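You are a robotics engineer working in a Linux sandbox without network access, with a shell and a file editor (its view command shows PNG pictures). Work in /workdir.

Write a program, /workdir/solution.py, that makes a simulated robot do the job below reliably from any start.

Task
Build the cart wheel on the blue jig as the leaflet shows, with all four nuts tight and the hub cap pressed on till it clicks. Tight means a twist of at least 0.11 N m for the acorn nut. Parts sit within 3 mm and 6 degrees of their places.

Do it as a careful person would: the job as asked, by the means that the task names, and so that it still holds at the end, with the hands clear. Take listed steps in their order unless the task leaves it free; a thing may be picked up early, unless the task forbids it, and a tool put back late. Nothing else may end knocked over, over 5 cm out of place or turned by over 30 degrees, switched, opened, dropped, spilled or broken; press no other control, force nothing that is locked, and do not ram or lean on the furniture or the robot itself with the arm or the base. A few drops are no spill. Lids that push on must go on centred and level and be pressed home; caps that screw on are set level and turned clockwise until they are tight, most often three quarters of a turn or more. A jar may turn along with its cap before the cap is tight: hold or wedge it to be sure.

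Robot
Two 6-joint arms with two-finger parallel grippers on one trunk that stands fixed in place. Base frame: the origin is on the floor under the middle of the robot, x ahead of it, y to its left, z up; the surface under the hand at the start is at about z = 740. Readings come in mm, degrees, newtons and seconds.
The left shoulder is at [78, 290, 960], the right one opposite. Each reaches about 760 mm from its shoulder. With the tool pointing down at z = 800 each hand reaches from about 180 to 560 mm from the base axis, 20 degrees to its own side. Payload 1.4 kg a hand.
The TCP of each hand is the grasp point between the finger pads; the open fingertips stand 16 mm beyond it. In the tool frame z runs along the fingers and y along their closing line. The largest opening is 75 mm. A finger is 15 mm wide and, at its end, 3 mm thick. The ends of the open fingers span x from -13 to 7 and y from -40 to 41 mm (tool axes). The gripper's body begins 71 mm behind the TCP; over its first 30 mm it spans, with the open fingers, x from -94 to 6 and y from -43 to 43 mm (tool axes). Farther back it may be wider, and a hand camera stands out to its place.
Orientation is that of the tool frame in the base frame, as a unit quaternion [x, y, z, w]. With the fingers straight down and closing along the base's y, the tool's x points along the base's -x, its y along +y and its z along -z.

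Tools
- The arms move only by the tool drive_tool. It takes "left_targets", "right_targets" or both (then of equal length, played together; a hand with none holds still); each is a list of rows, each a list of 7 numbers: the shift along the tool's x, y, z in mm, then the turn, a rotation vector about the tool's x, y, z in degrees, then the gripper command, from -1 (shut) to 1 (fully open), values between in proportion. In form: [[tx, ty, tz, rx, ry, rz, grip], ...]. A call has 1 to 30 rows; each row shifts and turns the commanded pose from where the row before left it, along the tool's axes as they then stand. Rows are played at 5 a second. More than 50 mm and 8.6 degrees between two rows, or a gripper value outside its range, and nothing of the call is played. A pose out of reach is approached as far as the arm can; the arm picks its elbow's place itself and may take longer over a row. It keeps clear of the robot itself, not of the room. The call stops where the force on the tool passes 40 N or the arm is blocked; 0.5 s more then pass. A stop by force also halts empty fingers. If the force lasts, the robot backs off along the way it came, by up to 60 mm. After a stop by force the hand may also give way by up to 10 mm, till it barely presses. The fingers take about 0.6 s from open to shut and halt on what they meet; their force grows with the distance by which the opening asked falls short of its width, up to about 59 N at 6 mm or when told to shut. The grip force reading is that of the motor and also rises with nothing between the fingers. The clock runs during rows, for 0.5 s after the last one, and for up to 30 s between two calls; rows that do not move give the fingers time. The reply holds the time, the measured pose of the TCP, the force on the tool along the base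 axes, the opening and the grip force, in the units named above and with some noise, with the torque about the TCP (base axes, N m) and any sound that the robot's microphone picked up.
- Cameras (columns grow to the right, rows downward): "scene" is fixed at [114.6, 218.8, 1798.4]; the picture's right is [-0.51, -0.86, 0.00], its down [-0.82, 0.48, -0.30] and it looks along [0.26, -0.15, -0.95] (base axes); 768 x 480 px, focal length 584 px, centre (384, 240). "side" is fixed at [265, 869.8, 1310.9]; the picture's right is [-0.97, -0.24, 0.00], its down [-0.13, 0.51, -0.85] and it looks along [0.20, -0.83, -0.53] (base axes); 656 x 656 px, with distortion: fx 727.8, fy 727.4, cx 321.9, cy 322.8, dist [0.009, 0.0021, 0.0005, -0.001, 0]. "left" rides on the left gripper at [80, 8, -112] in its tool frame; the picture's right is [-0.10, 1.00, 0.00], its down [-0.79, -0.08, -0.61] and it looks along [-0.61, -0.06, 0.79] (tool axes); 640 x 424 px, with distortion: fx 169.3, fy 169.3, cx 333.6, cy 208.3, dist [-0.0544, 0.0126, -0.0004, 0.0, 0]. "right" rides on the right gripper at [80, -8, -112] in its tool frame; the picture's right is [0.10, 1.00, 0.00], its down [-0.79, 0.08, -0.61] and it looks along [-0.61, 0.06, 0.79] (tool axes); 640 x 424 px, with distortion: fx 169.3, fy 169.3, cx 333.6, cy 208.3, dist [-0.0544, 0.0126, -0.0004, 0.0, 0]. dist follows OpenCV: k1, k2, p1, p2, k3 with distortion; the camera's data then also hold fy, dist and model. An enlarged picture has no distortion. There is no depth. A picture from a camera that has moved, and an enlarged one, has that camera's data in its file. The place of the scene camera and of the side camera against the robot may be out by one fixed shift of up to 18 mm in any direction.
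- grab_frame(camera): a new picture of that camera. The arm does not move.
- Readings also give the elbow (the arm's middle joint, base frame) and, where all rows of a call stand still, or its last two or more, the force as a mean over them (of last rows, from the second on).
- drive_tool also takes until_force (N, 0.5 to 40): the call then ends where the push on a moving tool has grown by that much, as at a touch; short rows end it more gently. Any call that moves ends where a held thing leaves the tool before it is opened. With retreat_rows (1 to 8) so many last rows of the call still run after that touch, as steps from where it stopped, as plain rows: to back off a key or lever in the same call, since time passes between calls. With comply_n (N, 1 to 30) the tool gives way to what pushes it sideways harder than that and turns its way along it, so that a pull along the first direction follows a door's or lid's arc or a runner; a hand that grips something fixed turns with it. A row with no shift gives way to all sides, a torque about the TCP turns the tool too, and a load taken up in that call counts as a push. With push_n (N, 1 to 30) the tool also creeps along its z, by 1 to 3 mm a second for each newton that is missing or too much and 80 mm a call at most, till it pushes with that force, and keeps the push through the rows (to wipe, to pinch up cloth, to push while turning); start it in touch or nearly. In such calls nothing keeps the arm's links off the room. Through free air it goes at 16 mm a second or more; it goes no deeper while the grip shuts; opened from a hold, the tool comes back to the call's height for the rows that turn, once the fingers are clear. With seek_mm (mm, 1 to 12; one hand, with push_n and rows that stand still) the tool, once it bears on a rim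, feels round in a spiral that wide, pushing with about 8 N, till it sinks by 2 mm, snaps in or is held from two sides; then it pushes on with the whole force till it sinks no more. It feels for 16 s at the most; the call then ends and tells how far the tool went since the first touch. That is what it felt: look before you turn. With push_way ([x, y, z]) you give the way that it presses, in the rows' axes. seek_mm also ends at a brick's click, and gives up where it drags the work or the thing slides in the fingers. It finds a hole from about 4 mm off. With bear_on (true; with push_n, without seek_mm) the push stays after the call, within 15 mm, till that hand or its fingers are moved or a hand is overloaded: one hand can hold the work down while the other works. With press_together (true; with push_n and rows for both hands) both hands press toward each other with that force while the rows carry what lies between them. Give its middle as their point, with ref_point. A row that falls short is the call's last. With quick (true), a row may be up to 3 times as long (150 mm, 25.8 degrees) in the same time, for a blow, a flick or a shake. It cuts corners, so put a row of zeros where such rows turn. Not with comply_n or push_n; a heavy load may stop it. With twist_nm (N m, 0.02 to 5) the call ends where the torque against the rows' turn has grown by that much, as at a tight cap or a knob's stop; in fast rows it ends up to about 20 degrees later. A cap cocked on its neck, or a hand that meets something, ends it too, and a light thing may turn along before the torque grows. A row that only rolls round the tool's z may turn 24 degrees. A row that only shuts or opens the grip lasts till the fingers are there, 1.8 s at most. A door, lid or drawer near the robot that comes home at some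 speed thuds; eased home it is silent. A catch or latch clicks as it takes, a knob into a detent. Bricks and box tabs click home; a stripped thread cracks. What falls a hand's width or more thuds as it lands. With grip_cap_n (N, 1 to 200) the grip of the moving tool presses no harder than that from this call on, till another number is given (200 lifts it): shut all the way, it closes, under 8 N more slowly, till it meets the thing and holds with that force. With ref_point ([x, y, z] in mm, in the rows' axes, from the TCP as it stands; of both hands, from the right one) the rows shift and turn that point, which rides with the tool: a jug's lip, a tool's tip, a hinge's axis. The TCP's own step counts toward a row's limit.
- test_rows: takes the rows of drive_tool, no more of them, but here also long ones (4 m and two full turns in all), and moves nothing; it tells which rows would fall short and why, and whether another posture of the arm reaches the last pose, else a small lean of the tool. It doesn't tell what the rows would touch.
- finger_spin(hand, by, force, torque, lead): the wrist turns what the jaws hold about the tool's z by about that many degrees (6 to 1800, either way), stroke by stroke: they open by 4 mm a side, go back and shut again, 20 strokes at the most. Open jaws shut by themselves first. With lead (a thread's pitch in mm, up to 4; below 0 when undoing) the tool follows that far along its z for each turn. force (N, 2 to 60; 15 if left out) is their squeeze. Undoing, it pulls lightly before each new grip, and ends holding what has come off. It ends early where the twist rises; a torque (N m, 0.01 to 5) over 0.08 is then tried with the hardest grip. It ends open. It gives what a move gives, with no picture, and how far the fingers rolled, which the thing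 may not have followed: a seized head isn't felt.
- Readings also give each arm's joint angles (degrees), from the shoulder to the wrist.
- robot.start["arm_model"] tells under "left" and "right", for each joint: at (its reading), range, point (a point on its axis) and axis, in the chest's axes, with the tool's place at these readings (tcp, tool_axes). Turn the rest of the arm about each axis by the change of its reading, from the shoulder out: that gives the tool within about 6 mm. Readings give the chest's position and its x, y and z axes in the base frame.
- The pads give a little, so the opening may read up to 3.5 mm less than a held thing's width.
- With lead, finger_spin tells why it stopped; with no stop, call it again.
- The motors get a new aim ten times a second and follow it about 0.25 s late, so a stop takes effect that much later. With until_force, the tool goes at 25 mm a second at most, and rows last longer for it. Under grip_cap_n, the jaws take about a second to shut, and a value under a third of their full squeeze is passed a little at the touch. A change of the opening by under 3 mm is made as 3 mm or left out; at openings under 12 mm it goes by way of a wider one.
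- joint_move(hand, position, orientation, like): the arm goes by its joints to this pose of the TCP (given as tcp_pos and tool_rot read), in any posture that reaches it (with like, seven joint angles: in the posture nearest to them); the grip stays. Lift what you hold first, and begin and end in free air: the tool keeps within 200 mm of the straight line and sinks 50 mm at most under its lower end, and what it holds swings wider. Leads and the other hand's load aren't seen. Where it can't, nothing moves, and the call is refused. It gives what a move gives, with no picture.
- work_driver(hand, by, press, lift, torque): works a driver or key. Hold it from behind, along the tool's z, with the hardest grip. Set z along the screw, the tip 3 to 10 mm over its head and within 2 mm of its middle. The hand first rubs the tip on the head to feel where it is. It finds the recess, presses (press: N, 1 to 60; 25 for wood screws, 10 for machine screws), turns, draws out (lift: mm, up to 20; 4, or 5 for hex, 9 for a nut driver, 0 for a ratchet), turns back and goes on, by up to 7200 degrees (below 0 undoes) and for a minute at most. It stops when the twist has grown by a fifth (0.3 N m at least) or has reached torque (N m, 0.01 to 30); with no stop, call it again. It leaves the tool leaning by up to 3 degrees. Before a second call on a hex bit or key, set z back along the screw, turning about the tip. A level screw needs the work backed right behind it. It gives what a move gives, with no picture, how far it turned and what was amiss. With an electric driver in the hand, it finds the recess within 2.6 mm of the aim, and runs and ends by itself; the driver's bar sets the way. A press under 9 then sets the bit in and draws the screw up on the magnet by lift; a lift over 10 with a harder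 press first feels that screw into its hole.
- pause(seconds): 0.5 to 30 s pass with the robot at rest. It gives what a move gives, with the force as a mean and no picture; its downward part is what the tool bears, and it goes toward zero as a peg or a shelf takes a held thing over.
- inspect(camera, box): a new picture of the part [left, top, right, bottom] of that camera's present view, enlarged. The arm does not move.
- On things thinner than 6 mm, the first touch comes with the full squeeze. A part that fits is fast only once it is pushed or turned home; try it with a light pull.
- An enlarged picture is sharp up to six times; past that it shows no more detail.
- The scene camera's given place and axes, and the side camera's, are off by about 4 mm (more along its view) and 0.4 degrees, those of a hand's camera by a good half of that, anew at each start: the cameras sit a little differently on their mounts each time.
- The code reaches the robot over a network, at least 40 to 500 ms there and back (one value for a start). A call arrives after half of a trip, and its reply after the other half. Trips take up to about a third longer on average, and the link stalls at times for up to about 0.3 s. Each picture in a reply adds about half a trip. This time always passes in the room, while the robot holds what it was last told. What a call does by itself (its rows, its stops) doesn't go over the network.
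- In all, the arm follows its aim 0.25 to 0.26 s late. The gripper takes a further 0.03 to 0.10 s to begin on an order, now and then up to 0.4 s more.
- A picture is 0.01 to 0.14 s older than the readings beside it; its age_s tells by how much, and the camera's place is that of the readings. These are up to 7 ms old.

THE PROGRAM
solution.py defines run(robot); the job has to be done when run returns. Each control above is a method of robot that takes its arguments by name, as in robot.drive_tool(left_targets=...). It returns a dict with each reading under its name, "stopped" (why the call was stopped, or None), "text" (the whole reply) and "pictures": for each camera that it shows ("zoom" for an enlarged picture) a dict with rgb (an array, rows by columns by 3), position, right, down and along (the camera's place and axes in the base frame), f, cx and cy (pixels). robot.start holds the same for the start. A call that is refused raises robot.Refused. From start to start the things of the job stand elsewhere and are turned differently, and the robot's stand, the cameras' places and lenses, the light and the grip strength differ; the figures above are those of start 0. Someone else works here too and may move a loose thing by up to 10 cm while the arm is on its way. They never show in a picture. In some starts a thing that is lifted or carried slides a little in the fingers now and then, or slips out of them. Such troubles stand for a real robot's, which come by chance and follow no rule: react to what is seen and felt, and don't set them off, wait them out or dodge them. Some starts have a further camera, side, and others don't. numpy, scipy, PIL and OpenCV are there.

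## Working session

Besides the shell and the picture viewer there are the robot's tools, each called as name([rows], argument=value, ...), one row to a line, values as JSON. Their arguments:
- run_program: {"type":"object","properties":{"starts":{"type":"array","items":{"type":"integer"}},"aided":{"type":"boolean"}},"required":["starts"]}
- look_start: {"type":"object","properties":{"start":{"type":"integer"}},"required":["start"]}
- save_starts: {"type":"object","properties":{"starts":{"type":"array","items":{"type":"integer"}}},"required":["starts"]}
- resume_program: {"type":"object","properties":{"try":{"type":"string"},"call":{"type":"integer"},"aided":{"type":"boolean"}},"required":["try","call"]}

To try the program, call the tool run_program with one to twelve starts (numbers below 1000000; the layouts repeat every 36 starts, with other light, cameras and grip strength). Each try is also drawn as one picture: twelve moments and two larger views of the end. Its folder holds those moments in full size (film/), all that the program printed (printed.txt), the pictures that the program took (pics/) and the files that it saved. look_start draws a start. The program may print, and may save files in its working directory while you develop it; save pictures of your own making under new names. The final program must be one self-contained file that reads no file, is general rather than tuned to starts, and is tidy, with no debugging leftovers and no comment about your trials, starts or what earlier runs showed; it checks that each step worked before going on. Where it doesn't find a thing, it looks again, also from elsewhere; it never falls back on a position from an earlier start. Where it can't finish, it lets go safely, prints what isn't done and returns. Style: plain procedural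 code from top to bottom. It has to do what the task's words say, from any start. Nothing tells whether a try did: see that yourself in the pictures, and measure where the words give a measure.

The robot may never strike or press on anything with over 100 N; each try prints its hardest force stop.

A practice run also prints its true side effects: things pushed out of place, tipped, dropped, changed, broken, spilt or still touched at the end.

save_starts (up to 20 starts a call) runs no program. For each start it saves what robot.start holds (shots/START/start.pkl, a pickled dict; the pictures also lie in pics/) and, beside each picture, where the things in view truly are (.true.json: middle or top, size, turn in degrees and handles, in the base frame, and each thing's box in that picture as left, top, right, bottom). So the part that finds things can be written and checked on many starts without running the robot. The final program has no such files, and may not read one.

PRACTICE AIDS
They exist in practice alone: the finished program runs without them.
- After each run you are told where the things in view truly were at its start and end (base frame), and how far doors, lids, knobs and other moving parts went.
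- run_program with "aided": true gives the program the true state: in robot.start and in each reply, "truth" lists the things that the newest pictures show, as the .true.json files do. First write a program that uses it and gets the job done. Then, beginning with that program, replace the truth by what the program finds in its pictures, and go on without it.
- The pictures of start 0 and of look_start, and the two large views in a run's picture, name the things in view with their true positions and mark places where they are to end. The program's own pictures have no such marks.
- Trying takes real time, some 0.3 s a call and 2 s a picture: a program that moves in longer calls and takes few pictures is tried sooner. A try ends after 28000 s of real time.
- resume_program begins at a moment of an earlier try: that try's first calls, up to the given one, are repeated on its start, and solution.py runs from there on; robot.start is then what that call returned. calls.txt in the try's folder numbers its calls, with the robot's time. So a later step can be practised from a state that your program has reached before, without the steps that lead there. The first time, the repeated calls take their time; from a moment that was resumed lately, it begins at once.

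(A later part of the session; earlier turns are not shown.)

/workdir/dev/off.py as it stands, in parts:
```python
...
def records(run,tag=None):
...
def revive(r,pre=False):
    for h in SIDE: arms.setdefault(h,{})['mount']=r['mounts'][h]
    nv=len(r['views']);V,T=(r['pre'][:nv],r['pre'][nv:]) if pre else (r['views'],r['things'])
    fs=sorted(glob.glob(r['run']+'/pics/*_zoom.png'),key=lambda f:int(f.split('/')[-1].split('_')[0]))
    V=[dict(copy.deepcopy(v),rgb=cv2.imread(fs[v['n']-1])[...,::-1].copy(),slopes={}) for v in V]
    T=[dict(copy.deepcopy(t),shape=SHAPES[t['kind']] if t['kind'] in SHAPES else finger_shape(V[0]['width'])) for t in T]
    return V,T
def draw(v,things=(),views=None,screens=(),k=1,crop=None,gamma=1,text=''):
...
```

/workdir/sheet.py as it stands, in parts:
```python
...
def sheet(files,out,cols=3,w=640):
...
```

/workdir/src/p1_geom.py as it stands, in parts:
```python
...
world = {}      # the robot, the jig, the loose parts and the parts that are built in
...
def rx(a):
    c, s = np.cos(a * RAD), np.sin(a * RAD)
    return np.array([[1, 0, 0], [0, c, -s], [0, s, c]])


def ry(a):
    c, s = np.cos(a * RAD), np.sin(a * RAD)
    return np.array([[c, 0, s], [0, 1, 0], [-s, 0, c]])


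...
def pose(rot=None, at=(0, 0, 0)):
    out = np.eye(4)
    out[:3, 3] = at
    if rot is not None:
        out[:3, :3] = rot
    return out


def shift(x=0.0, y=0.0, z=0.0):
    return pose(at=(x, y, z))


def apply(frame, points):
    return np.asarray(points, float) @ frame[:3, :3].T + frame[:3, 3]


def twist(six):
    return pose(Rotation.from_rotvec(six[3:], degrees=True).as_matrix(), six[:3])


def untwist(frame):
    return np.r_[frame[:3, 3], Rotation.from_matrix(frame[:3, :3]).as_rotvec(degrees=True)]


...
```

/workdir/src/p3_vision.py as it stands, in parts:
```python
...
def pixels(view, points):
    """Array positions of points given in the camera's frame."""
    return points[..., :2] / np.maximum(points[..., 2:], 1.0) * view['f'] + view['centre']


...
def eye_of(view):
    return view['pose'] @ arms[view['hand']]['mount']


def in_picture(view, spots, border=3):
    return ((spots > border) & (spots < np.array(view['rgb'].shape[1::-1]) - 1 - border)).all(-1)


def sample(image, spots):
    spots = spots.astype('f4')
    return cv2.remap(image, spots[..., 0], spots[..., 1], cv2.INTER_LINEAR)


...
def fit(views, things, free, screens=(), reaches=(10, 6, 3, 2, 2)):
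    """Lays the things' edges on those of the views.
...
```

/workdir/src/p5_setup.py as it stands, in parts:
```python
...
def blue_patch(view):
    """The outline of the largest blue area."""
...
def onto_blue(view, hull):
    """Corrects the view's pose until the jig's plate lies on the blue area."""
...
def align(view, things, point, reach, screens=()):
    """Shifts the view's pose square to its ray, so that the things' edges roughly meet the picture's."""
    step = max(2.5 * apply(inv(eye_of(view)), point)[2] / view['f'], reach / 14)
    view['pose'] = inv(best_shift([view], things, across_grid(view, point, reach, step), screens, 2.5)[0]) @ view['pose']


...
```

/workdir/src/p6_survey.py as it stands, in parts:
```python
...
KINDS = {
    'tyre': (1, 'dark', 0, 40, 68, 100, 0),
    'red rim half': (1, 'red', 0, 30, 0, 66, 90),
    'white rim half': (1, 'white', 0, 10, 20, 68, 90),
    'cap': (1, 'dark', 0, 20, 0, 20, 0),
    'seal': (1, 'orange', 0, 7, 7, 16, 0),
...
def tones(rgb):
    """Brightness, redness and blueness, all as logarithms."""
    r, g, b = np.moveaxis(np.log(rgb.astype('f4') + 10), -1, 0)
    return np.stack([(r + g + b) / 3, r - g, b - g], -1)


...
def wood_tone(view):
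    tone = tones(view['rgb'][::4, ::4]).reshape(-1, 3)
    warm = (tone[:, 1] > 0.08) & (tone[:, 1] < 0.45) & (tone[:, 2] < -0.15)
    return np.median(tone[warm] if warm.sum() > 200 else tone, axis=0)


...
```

```bash
cd /workdir && cat src/p5_setup.py src/p6_survey.py src/dbg.py dev/off.py dev/dims.py dev/e8.py
```

```text
# ---------------------------------------------------------------- getting to know the arms

def wake(robot):
    world.update(robot=robot, jig=None, loose=[], built=[])
    for hand in SIDE:
        picture, tool = robot.start['pictures'][hand], read_tool(robot.start, hand)
        q, mount = solve_joints(hand, tool), inv(tool) @ camera_frame(picture)
        arms[hand] = {'q': q, 'aim': q, 'side': np.zeros(6), 'play': np.zeros(6), 'opening': 75.0, 'held': None,
                      'lead': np.array([-FRICTION, FRICTION]), 'errors': np.zeros(len(ERROR_SIZES)),
                      'patch': np.eye(4), 'sightings': [], 'mount': mount,
                      'lens': {'f': picture['f'], 'k': picture.get('dist', (0, 0)),
                               'centre': np.array([picture['cx'], picture['cy']]),
                               'size': np.array(picture['rgb'].shape[1::-1])}}
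    take_readings(robot.start)


def heading(hand, point):
    """The direction from the arm's foot to the point."""
    return np.arctan2(point[1] - 300 * SIDE[hand], point[0] - 60) / RAD


def within_reach(hand, point, yaw, tilt):
    """A hand pose at the point, leaning by tilt or as much more as it takes to get there."""
    poses = [pose(pointing(yaw, t), point) for t in np.arange(tilt, 56, 3)]
    return next((p for p in poses if joint_room(hand, p) > 4), poses[-1])


def raised(hand, target):
    """The target, raised until the hand and what it holds pass over all that stands on the table."""
    held = arms[hand]['held']
    lowest = apply(target, hand_points(hand, 0))[:, 2].min()
    if held:
        lowest = min(lowest, (target @ held['pose'])[2, 3])
    return shift(z=max(TABLE + 105 - lowest, 0)) @ target


def travel(hand, target):
    """Up, over and down to the target; the other hand makes room first."""
    gap = hand_pose(OTHER[hand])[:3, 3] - target[:3, 3]
    if -gap[1] * SIDE[hand] < 165 and norm(gap[:2]) < 330:
        park(OTHER[hand])
    arms[hand]['patch'] = np.eye(4)
    stops = [hand_pose(hand)]
    for stop in (raised(hand, stops[0]), raised(hand, target), target):
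        if norm(untwist(inv(stops[-1]) @ stop)) > 4:
            stops.append(stop)
    move(hand, *(stops[1:] or [target]))


def park(hand):
    travel(hand, pose(pointing(0, 8), (330, 380 * SIDE[hand], TABLE + 190)))


def blue_patch(view):
    """The outline of the largest blue area."""
    r, g, b = np.moveaxis(cv2.GaussianBlur(view['rgb'].astype('f4') + 4, (0, 0), 1.2), -1, 0)
    mask = cv2.morphologyEx(((b > 1.25 * r) & (b > 1.05 * g) & (b > 45)).astype('u1'), cv2.MORPH_OPEN, np.ones((3, 3)))
    contours = cv2.findContours(mask, cv2.RETR_EXTERNAL, cv2.CHAIN_APPROX_SIMPLE)[0]
    hulls = [cv2.convexHull(contour) for contour in contours]
    areas = [cv2.contourArea(on_plane(view, hull[:, 0], TABLE + 10)[:, :2].astype('f4')) for hull in hulls]
    fitting = [(cv2.contourArea(hull), i) for i, hull in enumerate(hulls) if 0.4 < areas[i] / 170 ** 2 < 2.2]
    return hulls[max(fitting)[1]] if fitting else None


def onto_blue(view, hull):
    """Corrects the view's pose until the jig's plate lies on the blue area."""
    rim = apply(world['jig']['pose'], np.vstack([np.linspace(a, b, 7)[1:-1] for a, b in loop(PLATE - [0, 0, 3])]))
    start, spread, step = view['pose'], np.array([15, 15, 10, 3, 3, 4]), np.zeros(6)

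    def distances(six):
        spots = pixels(view, apply(inv(start @ twist(six) @ arms[view['hand']]['mount']), rim))
        return np.array([cv2.pointPolygonTest(hull, (float(u), float(v)), True) for u, v in spots]) / 3
    for _ in range(12):
        miss = distances(step)
        rows = np.array([(distances(step + 0.1 * e) - miss) / 0.1 for e in np.eye(6)]).T
        weight = 1 / np.sqrt(1 + miss ** 2)
        step -= np.linalg.solve(rows.T @ (rows * weight[:, None]) + np.diag(spread ** -2.0),
                                rows.T @ (weight * miss) + step / spread ** 2)
    view['pose'] = start @ twist(step)


def find_jig():
    for hand, x, y in itertools.product(SIDE, (380, 440), (120, 0, 240)):
        spot = (x, y * SIDE[hand], TABLE + 230)
        travel(hand, within_reach(hand, spot, 0, 18))
        view = picture_of(hand, [110, 20, 530, 298])
        hull = blue_patch(view)
        if hull is not None:
            middle, sides, turn = cv2.minAreaRect(on_plane(view, hull[:, 0], TABLE + 7)[:, :2].astype('f4'))
            if 130 < min(sides) and max(sides) < 230:
                world['jig'] = thing_of('jig', pose(rz(wrap(turn, 90)), (*middle, TABLE)))
                return
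    raise Trouble('the blue jig was not found')


def record(view):
    """Keeps the view's measured pose for the arm's error model."""
    arm = arms[view['hand']]
    arm['sightings'].append((arm['q'].copy(), arm['play'].copy(), inv(world['jig']['pose']) @ view['pose']))
    fit_errors(view['hand'])


def measure_fingers(hand):
    """Finds where the camera truly sits against the fingers."""
    arm = arms[hand]
    for turn in (0, 15, -15, 30):
        move(hand, within_reach(hand, (360, (480 - 2 * abs(turn)) * SIDE[hand], TABLE + 140), turn, 5))
        view = look(hand, apply(hand_pose(hand), (-5, 0, 5)), 130)
        fingers = {'kind': 'fingers', 'holder': None, 'pose': view['pose'], 'shape': finger_shape(arm['width'])}
        for reach, step, blur in ((7, 0.7, 3.0), (2, 0.25, 2.0)):
            shifts = grid(*((way, reach, step) for way in np.eye(3)))
            fingers['pose'] = best_shift([view], [fingers], shifts, blur=blur)[0] @ fingers['pose']
        fit([view], [fingers], [(fingers, [3, 3, 3, 0.15, 0.15, 0.15])])
        dbg('fingers', hand, fingers['match'], untwist(inv(view['pose']) @ fingers['pose']))  #D
        if fingers['match'] > 0.85:
            arm['mount'] = inv(fingers['pose']) @ eye_of(view)
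            return
    raise Trouble(f'the {hand} camera could not measure its fingers')


def align(view, things, point, reach, screens=()):
    """Shifts the view's pose square to its ray, so that the things' edges roughly meet the picture's."""
    step = max(2.5 * apply(inv(eye_of(view)), point)[2] / view['f'], reach / 14)
    view['pose'] = inv(best_shift([view], things, across_grid(view, point, reach, step), screens, 2.5)[0]) @ view['pose']


def calibrate(hand):
    """Measures the hand's true pose against the jig in a round of postures."""
    jig, s, arm = world['jig'], SIDE[hand], arms[hand]
    postures = [(-130, 70, 200, 0, 18), (-90, 40, 140, -35, 28), (-50, 20, 130, 30, 35), (-170, -20, 130, 25, 15),
                (-190, 110, 120, -20, 10), (-130, 230, 160, -40, 15), (-70, 330, 170, -35, 20),
                (0, 220, 140, -15, 35), (-70, 60, 125, 5, 25)]
    for x, y, z, yaw, tilt in postures:
        spot = jig['pose'][:3, 3] + [x, y * s, z]
        travel(hand, within_reach(hand, spot, heading(hand, spot) + yaw * s, tilt))
        view = look(hand, apply(jig['pose'], (0, 0, 20)), 420 if len(arm['sightings']) < 2 else 300)
        if view is None:
            continue
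        guess = view['pose']
        for by_colour in ((True,) if len(arm['sightings']) < 2 else (False, True)):
            view['pose'] = guess
            hull = blue_patch(view) if by_colour else None
            if hull is not None:
                onto_blue(view, hull)
            align(view, [jig], jig['pose'][:3, 3], 9)
            fit([view], [jig], [(view, [8, 8, 8, 3, 3, 3])], reaches=(16, 10, 6, 3, 2, 2))
            dbg('cal', hand, by_colour, jig['match'], jig['count'], untwist(inv(guess) @ view['pose']))  #D
            if jig['match'] > 0.65 and jig['count'] > 120:
                record(view)
                break
    if len(arm['sightings']) < 5:
        raise Trouble(f'the {hand} camera could not measure the jig')


def get_ready():
    for hand in SIDE:
        park(hand)
        measure_fingers(hand)
    find_jig()
    for hand in SIDE:
        calibrate(hand)
        if hand == 'left':
            foot = twist(arms[hand]['errors'][:6] * [1, 1, 0, 0, 0, 1])
            world['jig']['pose'] = inv(foot) @ world['jig']['pose']
            arms[hand]['errors'][[0, 1, 5]] = 0
            fit_errors(hand)
        park(hand)


# ---------------------------------------------------------------- finding the parts

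# kind: how many there are, their colour, height of their foot and of their face, inner and outer radius, symmetry
KINDS = {
    'tyre': (1, 'dark', 0, 40, 68, 100, 0),
    'red rim half': (1, 'red', 0, 30, 0, 66, 90),
    'white rim half': (1, 'white', 0, 10, 20, 68, 90),
    'cap': (1, 'dark', 0, 20, 0, 20, 0),
    'seal': (1, 'orange', 0, 7, 7, 16, 0),
    'lower bearing': (1, 'metal', 0, 10, 6, 16, 0),
    'upper bearing': (1, 'metal', 0, 10, 6, 16, 0),
    'spacer': (1, 'yellow', 0, 16, 0, 10, 0),
    'washer': (4, 'yellow', 17, 19, 0, 9, 0),
    'nut': (4, 'metal', 0, 18, 0, 7, 60),
    'bolt': (4, 'metal', 0, 10, 0, 7, 60),
}
LOOKOUTS = [(410, 230, 5), (410, 420, 5), (410, 50, 8), (540, 380, 22), (540, 170, 22), (330, 330, 0), (330, 110, 0),
            (480, 520, 15), (520, 20, 25)]
CELL = 2.0


def tones(rgb):
    """Brightness, redness and blueness, all as logarithms."""
    r, g, b = np.moveaxis(np.log(rgb.astype('f4') + 10), -1, 0)
    return np.stack([(r + g + b) / 3, r - g, b - g], -1)


def colour_share(tone, colour):
    """How much tones, taken against that of the wood, are of the colour (0 to 1)."""
    def above(value, level, width):
        return np.clip((value - level) / width + 0.5, 0, 1)
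    light, red, blue = np.moveaxis(tone, -1, 0)
    grey = above(blue - red, 0.3, 0.2)
    return {'dark': grey * above(-light, 0.35, 0.3),
            'white': grey * above(light, 0.1, 0.2),
            'metal': np.maximum(grey, above(-light, 0.8, 0.3)),
            'red': above(red, 0.25, 0.2) * above(blue, 0.1, 0.2),
            'orange': above(red, 0.15, 0.12) * above(-blue, 0.05, 0.15),
            'yellow': above(-blue, 0.2, 0.16),
            'wood': above(-abs(blue), -0.22, 0.1) * above(-abs(red), -0.14, 0.08)}[colour]


def wood_tone(view):
    tone = tones(view['rgb'][::4, ::4]).reshape(-1, 3)
    warm = (tone[:, 1] > 0.08) & (tone[:, 1] < 0.45) & (tone[:, 2] < -0.15)
    return np.median(tone[warm] if warm.sum() > 200 else tone, axis=0)


def silhouette_mask(view, things):
    """The parts of the picture that these things, the fingers and the palm cover."""
    mask = np.zeros(view['rgb'].shape[:2], 'u1')
    bodies = [apply(view['pose'], p) for part in FINGER for p in both_fingers(part, view['width'])]
    bodies.append(apply(view['pose'], PALM * [1, 1, 0] + [0, 0, -71]))
    for thing in things:
        if thing['kind'] == 'jig':
            bodies.append(apply(thing['pose'], np.vstack([PLATE, corners(4, 172, 0.0), corners(4, 80, 60.0)])))
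        for x, y, _, outer, low, high in thing['shape']['tubes']:
            bodies.append(apply(thing['pose'], np.vstack([corners(16, 2 * outer + 5, z) for z in (low, high)]) + [x, y, 0]))
    for body in bodies:
        seen = apply(inv(eye_of(view)), body)
        if seen[:, 2].min() > 10:
            cv2.fillConvexPoly(mask, cv2.convexHull(pixels(view, seen).astype('i4')), 1)
    return cv2.dilate(mask, np.ones((3, 3)))


def candidates(view, kind, known):
    """Places on the table where the picture has the kind's colour in about its size, best first."""
    _, colour, _, face, inner, outer, _ = KINDS[kind]
    eye = eye_of(view)
    cells = np.arange(-380, 380, CELL)
    ground = np.stack(np.meshgrid(cells + eye[0, 3] + 80, cells + eye[1, 3], [TABLE + face], indexing='ij'), -1)[:, :, 0]
    spots = pixels(view, apply(inv(eye), ground))
    open_ground = in_picture(view, spots) * (sample(silhouette_mask(view, known), spots) == 0).astype('f4')
    tone = sample(tones(cv2.GaussianBlur(view['rgb'], (0, 0), 0.7)), spots) - wood_tone(view)
    radius = np.hypot(*np.meshgrid(*[np.arange(-int(outer / CELL) - 14, int(outer / CELL) + 15) * CELL] * 2))

    def mean(values, low, high, least):
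        kernel = ((radius >= low) & (radius <= high)).astype('f4')
        return (cv2.filter2D((values * open_ground).astype('f4'), -1, kernel / kernel.sum())
                / np.maximum(cv2.filter2D(open_ground, -1, kernel / kernel.sum()), least))
    share = colour_share(tone, colour)
    score = mean(share, inner, outer, 0.8) - mean(share, outer + 12, outer + 26, 0.2)
    score *= mean(colour_share(tone, 'wood'), outer + 12, outer + 26, 0.2) > 0.55
    score *= norm(ground[..., :2] - eye[:2, 3] - [80, 0], axis=-1) < 250
    peaks = (score > (0.2 if outer < 12 else 0.4)) & (score == cv2.dilate(score, np.ones((9, 9))))
    return [ground[i, j] for i, j in sorted(np.argwhere(peaks), key=lambda at: -score[at[0], at[1]])[:9]]


def locate(views, thing, reach, screens=(), turn=None, rise=1.5):
    """Corrects the pose of an upright thing, which lies within reach and turn of where it is thought to be."""
    symmetry = KINDS[thing['kind']][6]
    turn = symmetry / 2 if turn is None else turn
    start, size = thing['pose'], KINDS[thing['kind']][5]
    step = max(2.2 * apply(inv(eye_of(views[0])), start[:3, 3])[2] / views[0]['f'], reach / 14)
    trials = []
    for yaw in np.arange(-turn, turn + 0.1, 3 if size > 50 else 10) if symmetry else [0]:
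        thing['pose'] = start @ pose(rz(yaw))
        step_by, score = best_shift(views, [thing], level_grid(reach, step), screens)
        trials.append((score, step_by @ thing['pose']))
    thing['pose'] = max(trials, key=lambda trial: trial[0])[1]
    fit(views, [thing], [(thing, [3, 3, rise, 0.2, 0.2, 6 if symmetry else 0])], screens, reaches=(7, 4, 3, 2, 2))
    return thing['match']


def identify(view, spot, colour, size, screens):
    """The kind of part of that colour and about that size that best explains the picture at the spot."""
    trials = []
    for kind, (_, own_colour, foot, _, _, outer, _) in KINDS.items():
        if own_colour == colour and 0.35 < outer / size < 2.8:
            thing = thing_of(kind, pose(at=(*spot[:2], TABLE + foot)))
            locate([view], thing, 8 + outer / 5, screens)
            trials.append(thing)
    dbg('identify', spot, [(t['kind'], round(t['match'], 2), t['count']) for t in trials])  #D
    return max(trials, key=lambda thing: thing['match'])


def everything():
    return [world['jig'], *world['built'], *world['loose']]


def missing():
    have = [thing['kind'] for thing in everything()] + [arm['held']['kind'] for arm in arms.values() if arm['held']]
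    return [kind for kind in KINDS if have.count(kind) < KINDS[kind][0]]


def scan(hand):
    """Adds the missing parts that the hand's camera sees from where it is."""
    view = picture_of(hand, [90, 0, 550, 305])
    tried = []
    for kind in KINDS:
        _, colour, _, _, _, outer, _ = KINDS[kind]
        for spot in candidates(view, kind, everything()) if kind in missing() else []:
            near = [thing['pose'][:2, 3] for thing in world['loose']] + [at for at, was in tried if was == colour]
            if kind not in missing() or any(norm(spot[:2] - at) < 14 for at in near):
                continue
            tried.append((spot[:2], colour))
            close = look(hand, spot, 3.4 * outer + 30)
            thing = close and identify(close, spot, colour, outer, everything())
            if thing and thing['match'] > 0.5 and thing['kind'] in missing():
                world['loose'].append(thing)


def survey(near=None, wanted=None):
    """Looks over the table from one lookout after the other, until nothing wanted is missing."""
    spots = [(hand, np.array([x, y * SIDE[hand], TABLE + 225]), tilt) for x, y, tilt in LOOKOUTS for hand in SIDE]
    if near is not None:
        spots.sort(key=lambda spot: norm(spot[1][:2] - near[:2]))
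    for hand, spot, tilt in spots:
        if not any(kind == wanted or wanted is None for kind in missing()):
            return
        travel(hand, within_reach(hand, spot, 0, tilt))
        scan(hand)


# ---------------------------------------------------------------- DEV
import pickle, time, os, copy
np.set_printoptions(precision=2, suppress=True, linewidth=200)
DEV = dict(calls=0, pics=0, fits=0, t=0, log=open('log.txt', 'a', buffering=1), t0=time.time())
def dbg(*a):
    print(f"[{DEV['calls']}|{DEV['t']:.0f}s]", *[f'{x:.2f}' if isinstance(x, (float, np.floating)) else x for x in a], file=DEV['log'])
class Spy:
    def __init__(s, r): s.r = r; s.start = r.start
    def __getattr__(s, name):
        def call(**kw):
            out = getattr(s.r, name)(**kw); DEV['calls'] += 1; DEV['t'] = out.get('time', DEV['t'])
            if name in ('inspect', 'grab_frame'): DEV['pics'] += 1
            else:
                DEV['reply'] = out
                for l in out['text'].split('\n'):
                    if not l.startswith(('time', 'left_', 'right_', 'chest', 'left joints', 'right joints')): dbg('   >>', l[:300])
            if 'truth' in out: DEV['truth'] = out['truth']
            return out
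        return call
_picture_of, _fit = picture_of, fit
def picture_of(hand, box):
    v = _picture_of(hand, box); v['n'] = DEV['pics']; v['call'] = DEV['calls']; return v
def lite(x):
    if isinstance(x, dict) and 'rgb' in x: return {k: copy.deepcopy(v) for k, v in x.items() if k not in ('rgb', 'slopes', 'fingers')}
    return {k: copy.deepcopy(v) for k, v in x.items() if k != 'shape'}
def keep(tag, views, things=(), **more):
    with open('views.pkl', 'ab') as f:
        pickle.dump(dict(tag=tag, views=[lite(v) for v in views if v], things=[lite(t) for t in things], mounts={h: arms[h]['mount'] for h in arms}, **more), f)
def fit(views, things, free, screens=(), **kw):
    allt = [*things, *screens]; items = [*views, *allt]
    pre = [lite(x) for x in items]
    _fit(views, things, free, screens, **kw)
    DEV['fits'] += 1
    keep('fit', views, allt, n=len(things), pre=pre, free=[([x is i for x in items].index(True), s) for i, s in free], kw=kw, call=DEV['calls'], id=DEV['fits'])
def checkpoint(name):
    w = {k: v for k, v in world.items() if k != 'robot'}
    pickle.dump((w, arms, DEV['calls']), open(f'state_{name}.pkl', 'wb')); dbg('CHECKPOINT', name, f"real {time.time()-DEV['t0']:.0f} cpu {time.process_time():.0f}")
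def restore(robot, path):
    w, a, DEV['calls'] = pickle.load(open(path, 'rb')); world.update(w, robot=robot); arms.update(a)
    for t in [world['jig'], *world['loose'], *world['built'], *[x['held'] for x in arms.values() if x['held']]]: t['shape'] = SHAPES[t['kind']]
# offline helpers
import sys,glob,pickle,copy,time,os
os.chdir('/workdir');sys.path.insert(0,'/workdir')
for _f in sorted(glob.glob('src/p[0-9]*.py')): exec(compile(open(_f).read(),_f,'exec'))
for _f in glob.glob('v/[ab].png'): os.remove(_f)
np.set_printoptions(precision=2,suppress=True,linewidth=200)
from sheet import sheet
def dbg(*a): print(*[f'{x:.2f}' if isinstance(x,(float,np.floating)) else x for x in a])
def keep(*a,**k): pass
def records(run,tag=None):
    run=run if run.startswith('runs') else 'runs/'+run;out=[]
    with open(run+'/views.pkl','rb') as f:
        while True:
            try: r=pickle.load(f)
            except (EOFError,pickle.UnpicklingError): break
            r['run']=run
            if tag in (None,r['tag']): out.append(r)
    return out
def revive(r,pre=False):
    for h in SIDE: arms.setdefault(h,{})['mount']=r['mounts'][h]
    nv=len(r['views']);V,T=(r['pre'][:nv],r['pre'][nv:]) if pre else (r['views'],r['things'])
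    fs=sorted(glob.glob(r['run']+'/pics/*_zoom.png'),key=lambda f:int(f.split('/')[-1].split('_')[0]))
    V=[dict(copy.deepcopy(v),rgb=cv2.imread(fs[v['n']-1])[...,::-1].copy(),slopes={}) for v in V]
    T=[dict(copy.deepcopy(t),shape=SHAPES[t['kind']] if t['kind'] in SHAPES else finger_shape(V[0]['width'])) for t in T]
    return V,T
def draw(v,things=(),views=None,screens=(),k=1,crop=None,gamma=1,text=''):
    im=(255*(v['rgb'][...,::-1]/255.)**gamma).astype('u1');im=cv2.resize(im,None,fx=k,fy=k,interpolation=cv2.INTER_CUBIC);views=views or [v];box=None
    for t in things:
        sc=[*things,*screens]+([fingers_of(u) for u in views] if t['kind']!='fingers' else [])
        p,s,n=visible_edges(v,t,views,sc)
        if not len(p): continue
        d,w=nearest_edges(v,s,n,2)
        for u,g in zip(s,(abs(d)<1.3)&(w>.5)): cv2.circle(im,tuple(int(x) for x in (u+.5)*k*8-4),8,(0,255,0) if g else (255,0,255),-1,cv2.LINE_AA,3)
        if t is crop: box=s
    if box is not None:
        lo,hi=box.min(0)*k,box.max(0)*k;m=(lo+hi)/2;r=int((hi-lo).max()*.7+10);im=cv2.getRectSubPix(im,(2*r,2*r),(float(m[0]),float(m[1])))
        im=cv2.resize(im,(400,400),interpolation=cv2.INTER_AREA if r>200 else cv2.INTER_CUBIC)
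    cv2.putText(im,f"{v['call']} {text}",(3,16),0,.55,(0,255,255),1);return im
def fitdims(make,P,sig,cases,reaches=(14,10,6,4,3,2,2),show=True):
    """cases: (views, thing, spread, screens)"""
    keys=[k for k in P if sig.get(k,sig['*'])>0];P=dict(P);P0=dict(P);n=len(keys)
    start=[c[1]['pose'].copy() for c in cases]
    for reach in reaches:
        S=make(P);dS=[make({**P,k:P[k]+1e-5}) for k in keys];R=[];
        for ci,(views,t,spread,screens) in enumerate(cases):
            t['shape']=S
            for v in views:
                sc=list(screens)+([fingers_of(u) for u in views] if t['kind']!='fingers' else [])
                pts,spots,nor=visible_edges(v,t,views,sc)
                if not len(pts): continue
                eye=eye_of(v);pl=place_of(t,views);le=apply(inv(pl),eye[:3,3]);sp=7*norm(le)/v['f'];allp=outline(S,le,sp)[0]
                idx=norm(apply(inv(pl),pts)[:,None]-allp[None],axis=2).argmin(1)
                seen=apply(inv(eye),pts);pull=(np.c_[nor,-(nor*seen[:,:2]).sum(1)/seen[:,2]]*v['f']/seen[:,2:])@eye[:3,:3].T
                J=np.zeros((len(pts),n+6*len(cases)))
                for j,s in enumerate(dS):
                    o=outline(s,le,sp)[0]
                    if o.shape==allp.shape: J[:,j]=(((o-allp)[idx]/1e-5)@pl[:3,:3].T*pull).sum(1)
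                J[:,n+6*ci:n+6*ci+6]=pose_rows(pl,pts,pull);R.append((J,*nearest_edges(v,spots,nor,reach)))
        J,d,w=(np.concatenate(c) for c in zip(*R))
        firm=np.r_[[sig.get(k,sig['*']) for k in keys],np.concatenate([np.maximum(c[2],1e-3) for c in cases])]**-2.
        back=np.r_[[P0[k]-P[k] for k in keys],-np.concatenate([untwist(inv(s)@c[1]['pose']) for s,c in zip(start,cases)])]
        x=np.zeros(len(firm));b=max(reach/3,.8)
        for _ in range(6):
            W=.3*w/(1+((d-J@x)/b)**2)**2/b**2;H=J.T@(J*W[:,None])+np.diag(firm);x=np.linalg.solve(H,J.T@(W*d)+firm*back)
        for k,dx in zip(keys,x): P[k]+=dx
        for ci,c in enumerate(cases): c[1]['pose']=c[1]['pose']@twist(x[n+6*ci:n+6*ci+6])
    sd=np.sqrt(np.diag(inv(H)))
    if show: print(' '.join(f'{k}={P[k]:.2f}({s:.2f})' for k,s in zip(keys,sd)),'match %.2f'%(w*(abs(d-J@x)<1.3)).mean())
    for c in cases: c[1]['shape']=make(P)
    return P
def run(robot):
    wake(Spy(robot)); get_ready(); checkpoint('cal')
    survey(); dbg('missing',missing())
    for t in world['loose']: dbg(t['kind'],untwist(t['pose']),t['match'])
    checkpoint('survey')
    for t in world['loose']:
        p=t['pose'][:3,3];h='left' if p[1]>-60 else 'right';R=KINDS[t['kind']][5];V=[]
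        for yaw,tilt,up,back in ((-20,25,75,25),(25,35,70,10)):
            a=heading(h,p)+yaw;travel(h,within_reach(h,p+rz(a)@[-back+R*.3,0,up+R*.4],a,tilt))
            v=look(h,p+[0,0,10],3*R+20)
            if v: c=dict(t);locate([v],c,6,everything()[:1]);keep('close',[v],[c]);dbg('close',t['kind'],untwist(inv(t['pose'])@c['pose']),c['match'])
```

View /workdir/start0/pics/000_side.png

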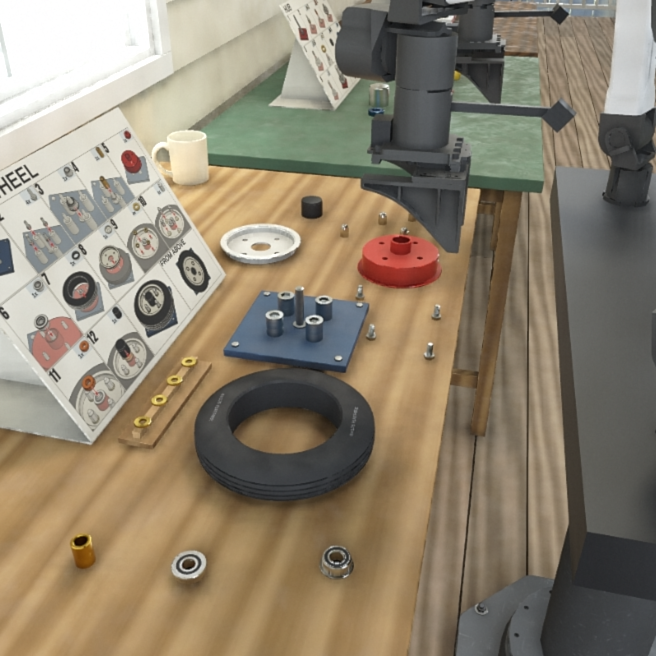

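```bash
cd /workdir && ls runs && ls runs/012_start12 && grep -E "cal |fingers|CHECK" runs/012_start12/log.txt | cut -c1-150; grep -E "cal |fingers|CHECK" runs/012_start3/log.txt | cut -c1-150; ls shots
```

```text
001_start0
003_start1
004_start1
005_start1
006_start13
006_start15
006_start6
007_start1
007_start13
007_start15
007_start3
008_start13
008_start15
008_start3
009_start13
009_start3
010_start3
011_start13
011_start3
011_start8
012_start12
012_start3
012_start8
calls.txt
film
film.png
log.txt
pics
printed.txt
solution.py
views.pkl
[3|5s] fingers left 0.99 [ 3.11  0.87 -6.25 -0.02  0.07 -0.  ]
[6|10s] fingers right 1.00 [ 0.88  0.22 -5.15  0.    0.01  0.  ]
[18|29s] cal left True 0.26 345 [ 25.1   76.93 -49.38  18.81  -2.59   1.66]
[20|33s] cal left True 0.96 331 [  1.52 -10.34  -1.92  -2.     0.69   0.95]
[22|37s] cal left True 0.16 297 [-23.57 -40.45 -73.01  -1.86   2.68   1.42]
[24|40s] cal left True 0.95 241 [-0.8  -0.55  0.37  0.   -1.45 -0.58]
[26|43s] cal left False 0.89 213 [-1.33  0.19 -0.31 -0.01 -0.09  0.2 ]
[28|46s] cal left False 0.93 351 [-1.51 -1.9  -0.02 -0.04 -0.35 -0.28]
[30|49s] cal left False 0.86 332 [-0.38 -0.21  0.72  0.24 -0.19 -0.12]
[32|52s] cal left False 0.92 334 [-0.39  0.3  -0.22  0.2  -0.17 -0.04]
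[34|55s] cal left False 0.86 382 [ 0.73  0.4  -0.01  0.07  0.18  0.07]
[37|64s] cal right True 0.16 355 [ 1.63  1.06  0.58 -0.61  0.31  0.16]
[39|68s] cal right True 0.23 332 [ 2.46 -8.55  1.57 -0.22  2.08  0.35]
[41|72s] cal right True 0.31 324 [ 6.17 -8.19  6.49 -0.39 -0.22  0.13]
[43|75s] cal right True 0.30 243 [  7.21 -10.15   5.65   1.31  -0.67  -1.32]
[45|78s] cal right True 0.29 176 [  6.94 -12.26   4.79  -0.63   1.48  -0.65]
[47|81s] cal right True 0.21 352 [ 0.24 -3.67 -1.94 -2.06  0.01  1.49]
[49|84s] cal right True 0.83 198 [ 1.89  1.83  1.69 -1.16  4.04  1.87]
[51|87s] cal right True 0.87 311 [ 3.18 -3.33  3.53  0.63 -0.01  0.35]
[53|90s] cal right False 0.88 389 [ 5.21 -0.56  1.6   0.25  0.89 -0.37]
[3|5s] fingers left 0.98 [ 0.42  1.11  1.19 -0.05  0.04 -0.  ]
[6|11s] fingers right 0.97 [-0.39 -2.93 -1.66 -0.03 -0.04  0.03]
[10|19s] cal left True 0.86 368 [-15.69  -2.57   8.1   -0.52   2.64   0.25]
[12|22s] cal left True 0.93 340 [ 1.3   1.33  0.78  1.05  0.31 -0.58]
[14|27s] cal left False 0.92 359 [-0.52  2.58  1.62 -0.19  0.46 -0.14]
[16|30s] cal left False 0.89 277 [ 0.75  1.43  1.37 -0.43  0.31 -0.14]
[18|33s] cal left False 0.83 252 [-1.16  1.27  0.93 -0.1  -0.26  0.19]
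[20|36s] cal left False 0.91 292 [-1.4  -0.77 -1.95 -0.07 -0.52 -0.23]
[22|39s] cal left False 0.87 350 [-0.17 -0.67 -0.73  0.34 -0.23 -0.35]
[24|42s] cal left False 0.87 327 [-1.58  0.22 -0.39  0.14 -0.23  0.09]
[26|45s] cal left False 0.84 384 [ 0.68  0.42  0.65 -0.    0.18  0.12]
[29|55s] cal right True 0.92 338 [11.08  2.38  1.36 -0.    1.92 -1.37]
[31|58s] cal right True 0.88 332 [-0.4   0.15  0.79 -0.32  0.27 -0.24]
[33|63s] cal right False 0.91 356 [ 0.64 -0.73  1.52  0.14  0.44 -0.48]
[35|66s] cal right False 0.92 269 [ 0.47 -2.02  1.19  0.6   0.23  0.54]
[37|69s] cal right False 0.93 175 [ 2.28  0.17  2.97 -0.21  0.51 -0.02]
[39|72s] cal right False 0.94 369 [-0.88  0.87 -1.24  0.03 -0.47  0.35]
[41|75s] cal right False 0.81 218 [-1.76 -0.34 -1.57 -0.41 -0.47  0.37]
[43|78s] cal right False 0.87 362 [ 1.27 -1.56 -1.02 -0.27  0.08  0.2 ]
[45|82s] cal right False 0.88 383 [-0.93 -0.94 -0.37  0.05  0.09 -0.17]
[46|87s] CHECKPOINT cal real 66 cpu 2
[175|205s] CHECKPOINT survey real 214 cpu 21
0
1
10
11
12
13
14
15
16
17
18
19
2
3
4
5
6
7
8
9
```

```bash
cd /workdir && cat > /tmp/a.py <<'E'
exec(open('dev/off.py').read())
R=[r for r in records('012_start12','fit') if r['things'][0]['kind']=='jig']
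ims=[]
for r in R:
    V,T=revive(r)
    im=draw(V[0],T[:1],text='%.2f'%T[0]['match'])
    h=blue_patch(V[0])
    if h is not None: cv2.polylines(im,[h],True,(0,0,255),1)
    ims.append(cv2.resize(im,(480,318)))
print(len(ims),untwist(T[0]['pose']))
sel=[0,1,2,3,9,10,11,12,13,14,15,16]
cv2.imwrite('v/a.png',np.vstack([np.hstack([ims[i] for i in sel[k:k+3]]) for k in range(0,12,3)]))
E
python /tmp/a.py; cat sheet.py
```

```text
18 [512.    28.44 740.     0.     0.     0.1 ]
import sys,cv2,numpy as np
def sheet(files,out,cols=3,w=640):
    ims=[]
    for f in files:
        im=cv2.imread(f) if isinstance(f,str) else f
        if im is None: im=np.zeros((400,640,3),np.uint8)
        im=cv2.resize(im,(w,int(im.shape[0]*w/im.shape[1])),interpolation=cv2.INTER_AREA if im.shape[1]>w else cv2.INTER_CUBIC)
        if isinstance(f,str): cv2.putText(im,f[-36:],(3,14),0,0.45,(0,255,255),1)
        ims.append(im)
    h=max(i.shape[0] for i in ims)
    ims=[np.pad(i,((0,h-i.shape[0]),(0,0),(0,0))) for i in ims]
    while len(ims)%cols: ims.append(np.zeros_like(ims[0]))
    cv2.imwrite(out,np.vstack([np.hstack(ims[i:i+cols]) for i in range(0,len(ims),cols)]))
if __name__=='__main__':
    sheet(sys.argv[4:],sys.argv[1],int(sys.argv[2]),int(sys.argv[3]))
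```

View /workdir/v/a.png

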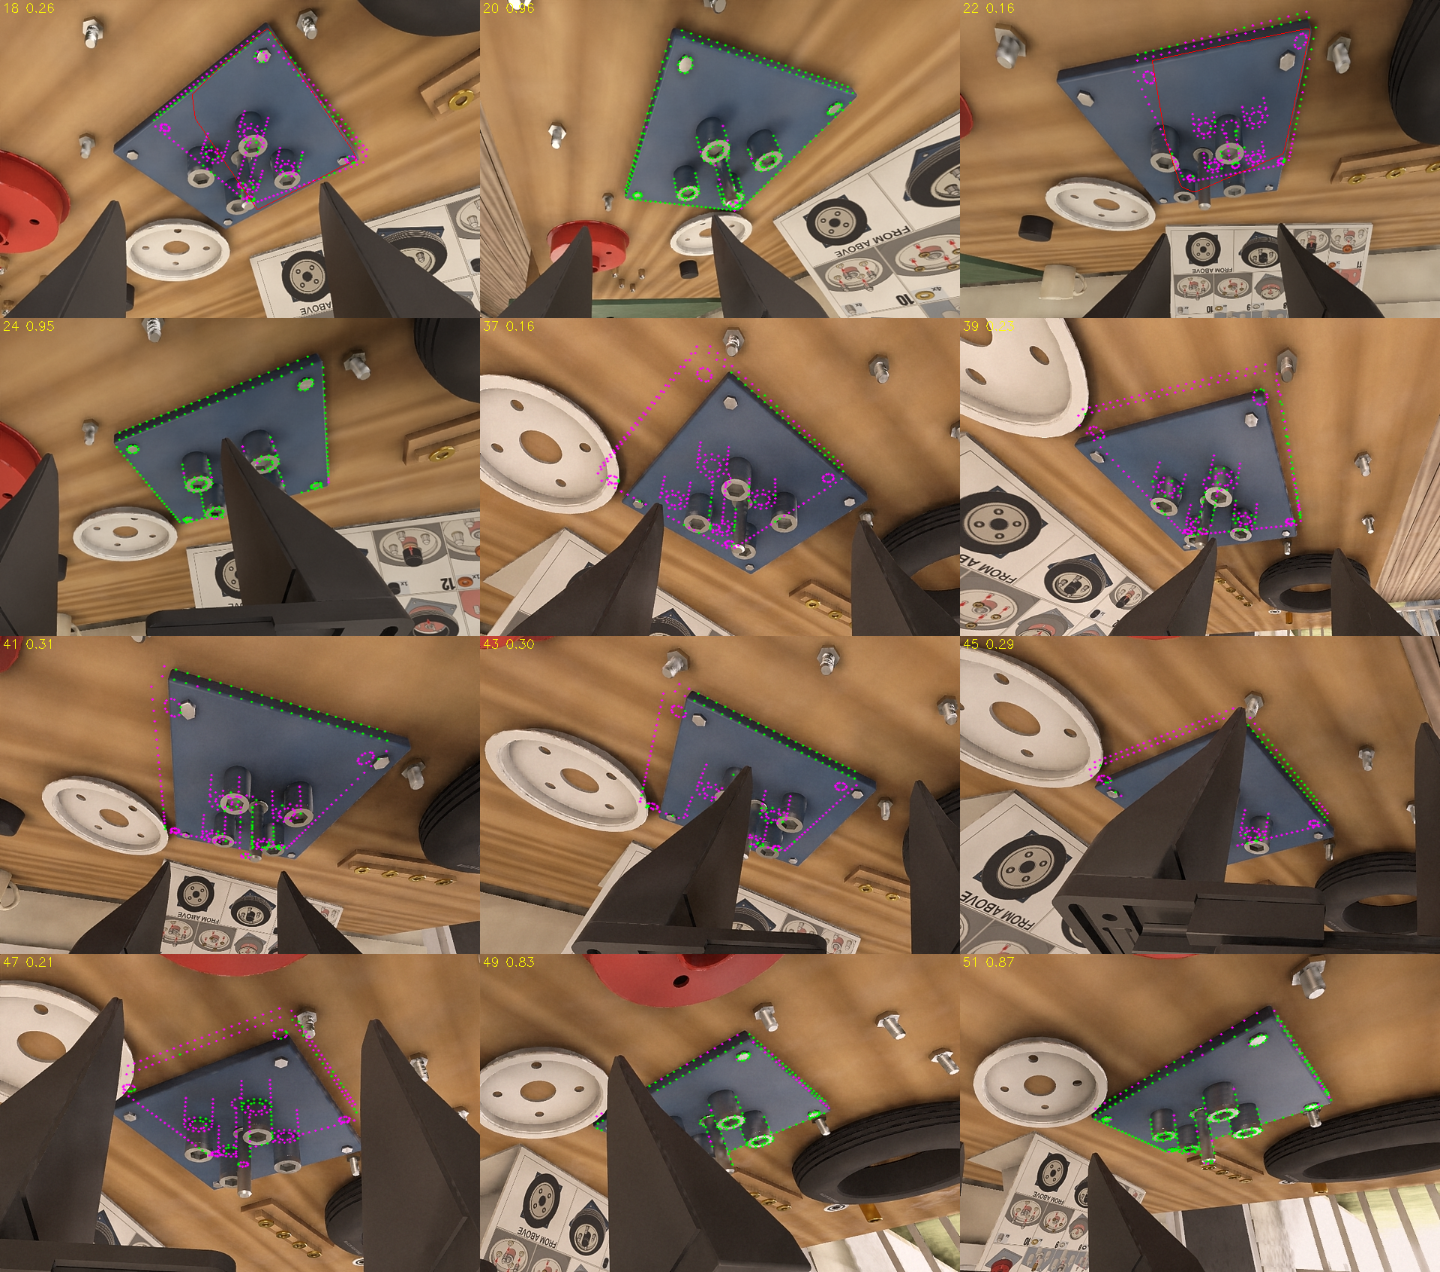

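```bash
cd /workdir && cat > /tmp/a.py <<'E'
exec(open('dev/off.py').read())
for run in ['012_start12','012_start3','012_start8','011_start13']:
    R=[r for r in records(run,'fit') if r['things'][0]['kind']=='jig' and r['things'][0]['match']>.8]
    for r in R[::4]:
        V,T=revive(r);v=V[0]
        g=np.array([[x,y,10] for x in np.arange(-80,81,5) for y in np.arange(-80,81,5) if max(abs(x),abs(y))>55])
        sp=pixels(v,apply(inv(eye_of(v))@T[0]['pose'],g));sp=sp[in_picture(v,sp)]
        t=tones(cv2.GaussianBlur(v['rgb'],(0,0),1.5));s=sample(t,sp[None])[0];w=wood_tone(v)
        br=s[:,2]-s[:,1]
        big=cv2.erode(t[...,2]-t[...,1],np.ones((15,15)))
        print(run,v['hand'],'wood',w,'b-r wood %.2f'%(w[2]-w[1]),'plate pct',np.percentile(br,[20,50,90]),'light %.2f'%np.median(s[:,0]),'max eroded %.2f'%big.max())
E
python /tmp/a.py
```

```text
012_start12 left wood [ 4.91  0.27 -0.39] b-r wood -0.65 plate pct [0.12 0.17 0.26] light 4.72 max eroded 0.31
012_start12 left wood [ 4.91  0.27 -0.38] b-r wood -0.65 plate pct [0.06 0.15 0.22] light 4.75 max eroded 0.30
012_start12 right wood [ 4.75  0.3  -0.4 ] b-r wood -0.71 plate pct [0.01 0.07 0.19] light 4.67 max eroded 0.21
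012_start3 left wood [ 4.96  0.18 -0.29] b-r wood -0.47 plate pct [0.28 0.35 0.43] light 4.74 max eroded 0.50
012_start3 left wood [ 4.92  0.18 -0.28] b-r wood -0.47 plate pct [-0.03  0.09  0.39] light 4.64 max eroded 0.46
012_start3 left wood [ 4.95  0.19 -0.29] b-r wood -0.48 plate pct [0.26 0.33 0.42] light 4.75 max eroded 0.49
012_start3 right wood [ 5.1   0.21 -0.31] b-r wood -0.52 plate pct [0.27 0.34 0.42] light 4.87 max eroded 0.42
012_start3 right wood [ 4.85  0.21 -0.32] b-r wood -0.53 plate pct [0.26 0.33 0.4 ] light 4.83 max eroded 0.43
012_start8 left wood [ 4.92  0.2  -0.26] b-r wood -0.45 plate pct [0.32 0.4  0.47] light 4.67 max eroded 0.55
012_start8 left wood [ 4.84  0.2  -0.25] b-r wood -0.45 plate pct [0.07 0.34 0.46] light 4.57 max eroded 0.48
012_start8 left wood [ 4.8   0.2  -0.26] b-r wood -0.46 plate pct [0.31 0.39 0.48] light 4.60 max eroded 0.56
012_start8 right wood [ 4.88  0.21 -0.28] b-r wood -0.49 plate pct [0.31 0.4  0.48] light 4.65 max eroded 0.48
012_start8 right wood [ 4.74  0.21 -0.29] b-r wood -0.50 plate pct [0.3  0.35 0.44] light 4.67 max eroded 0.45
011_start13 left wood [ 4.98  0.22 -0.32] b-r wood -0.54 plate pct [0.27 0.33 0.41] light 4.81 max eroded 0.49
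011_start13 left wood [ 4.87  0.22 -0.32] b-r wood -0.54 plate pct [0.   0.26 0.38] light 4.69 max eroded 0.41
011_start13 right wood [ 4.78  0.2  -0.3 ] b-r wood -0.49 plate pct [0.36 0.4  0.5 ] light 4.60 max eroded 0.53
011_start13 right wood [ 4.74  0.2  -0.31] b-r wood -0.51 plate pct [0.01 0.39 0.49] light 4.58 max eroded 0.50
011_start13 right wood [ 4.82  0.2  -0.3 ] b-r wood -0.51 plate pct [0.35 0.41 0.49] light 4.67 max eroded 0.51
011_start13 left wood [ 4.78  0.22 -0.33] b-r wood -0.55 plate pct [0.27 0.34 0.44] light 4.62 max eroded 0.47
011_start13 right wood [ 4.75  0.2  -0.3 ] b-r wood -0.51 plate pct [0.34 0.41 0.47] light 4.57 max eroded 0.51
011_start13 left wood [ 4.88  0.22 -0.33] b-r wood -0.55 plate pct [-0.02  0.25  0.39] light 4.66 max eroded 0.49
011_start13 left wood [ 4.88  0.22 -0.33] b-r wood -0.55 plate pct [-0.03  0.25  0.39] light 4.65 max eroded 0.48
011_start13 left wood [ 4.87  0.22 -0.33] b-r wood -0.55 plate pct [-0.03  0.25  0.39] light 4.65 max eroded 0.47
011_start13 left wood [ 4.93  0.22 -0.33] b-r wood -0.55 plate pct [-0.04  0.24  0.38] light 4.68 max eroded 0.50
011_start13 left wood [ 5.02  0.22 -0.33] b-r wood -0.55 plate pct [-0.04  0.25  0.38] light 4.77 max eroded 0.47
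011_start13 left wood [ 4.91  0.22 -0.33] b-r wood -0.55 plate pct [-0.04  0.24  0.38] light 4.66 max eroded 0.47
011_start13 left wood [ 4.93  0.22 -0.33] b-r wood -0.55 plate pct [-0.04  0.24  0.38] light 4.68 max eroded 0.47
011_start13 left wood [ 4.94  0.22 -0.32] b-r wood -0.55 plate pct [-0.04  0.24  0.38] light 4.67 max eroded 0.48
011_start13 left wood [ 4.95  0.22 -0.32] b-r wood -0.54 plate pct [-0.04  0.24  0.38] light 4.70 max eroded 0.48
011_start13 left wood [ 4.87  0.22 -0.32] b-r wood -0.55 plate pct [-0.05  0.23  0.38] light 4.60 max eroded 0.47
011_start13 left wood [ 4.95  0.22 -0.32] b-r wood -0.55 plate pct [-0.04  0.24  0.38] light 4.70 max eroded 0.48
011_start13 left wood [ 5.    0.22 -0.32] b-r wood -0.54 plate pct [-0.04  0.23  0.38] light 4.72 max eroded 0.48
```

```bash
cd /workdir && python - <<'E'
import re
p='src/p5_setup.py';s=open(p).read()
old=s[s.index("    r, g, b = np.moveaxis(cv2.GaussianBlur(view['rgb'].astype('f4') + 4"):s.index("    contours = cv2.findContours")]
new='''    tone = tones(cv2.GaussianBlur(view['rgb'], (0, 0), 1.2)) - wood_tone(view)
    mask = cv2.morphologyEx((tone[..., 2] - tone[..., 1] > 0.66).astype('u1'), cv2.MORPH_OPEN, np.ones((3, 3)))
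'''
s=s.replace(old,new);open(p,'w').write(s)
E
cat > /tmp/a.py <<'E'
exec(open('dev/off.py').read())
for run in ['012_start12','012_start3','012_start8']:
  R=[r for r in records(run,'fit') if r['things'][0]['kind']=='jig'];out=[]
  for r in R:
    V,T=revive(r,True);v=V[0];world['jig']=T[0]
    if run=='012_start12' and v['call'] in (18,22): v['pose']=v['pose']@inv(twist(np.array({18:[25.1,76.93,-49.38,18.81,-2.59,1.66],22:[-23.57,-40.45,-73.01,-1.86,2.68,1.42]}[v['call']])))
    else: v['pose']=shift(12,-15,5)@v['pose']@pose(rx(2)@ry(-2))
    h=blue_patch(v)
    if h is not None: onto_blue(v,h)
    align(v,[T[0]],T[0]['pose'][:3,3],9);fit([v],[T[0]],[(v,[8,8,8,3,3,3])],reaches=(16,10,6,3,2,2))
    out.append(('-' if h is None else '')+'%.2f'%T[0]['match'])
  print(run,*out)
R=records('012_start3','close')+records('012_start8','close')
import collections;print(collections.Counter(r['things'][0]['kind'] for r in R))
ims=[]
for kind in ['lower bearing','upper bearing','spacer','washer','nut','seal','cap','bolt']:
    rr=[r for r in R if r['things'][0]['kind']==kind]
    for r in (rr[0],rr[-1]):
        V,T=revive(r);v=V[0];c=pixels(v,apply(inv(eye_of(v))@T[0]['pose'],[0,0,KINDS[kind][3]%17*.6]));d=norm(apply(inv(eye_of(v))@T[0]['pose'],[0,0,0]))
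        w=int((KINDS[kind][5]*2+22)*v['f']/d);im=cv2.getRectSubPix(v['rgb'][...,::-1].copy(),(w,w),tuple(map(float,c)));ims.append(cv2.resize(im[::-1,::-1],(350,350),interpolation=cv2.INTER_CUBIC))
sheet(ims,'v/a.png',4,350)
E
python /tmp/a.py
```

```text
012_start12 0.89 0.96 0.93 0.95 0.22 0.92 0.86 0.92 0.86 0.90 0.88 0.95 0.96 0.29 0.92 0.23 0.88 0.88
012_start3 0.86 0.93 0.92 0.89 0.24 0.19 0.88 0.87 0.84 0.92 0.88 0.91 0.92 0.13 0.94 0.17 0.87 0.87
012_start8 0.86 0.91 0.88 0.92 0.12 0.89 0.83 0.87 0.84 0.89 0.85 0.89 0.91 0.19 0.94 0.29 0.91 0.87
Counter({'washer': 16, 'bolt': 16, 'nut': 16, 'upper bearing': 4, 'red rim half': 4, 'white rim half': 4, 'seal': 4, 'spacer': 4, 'cap': 4, 'tyre': 4, 'lower bearing': 4})
```

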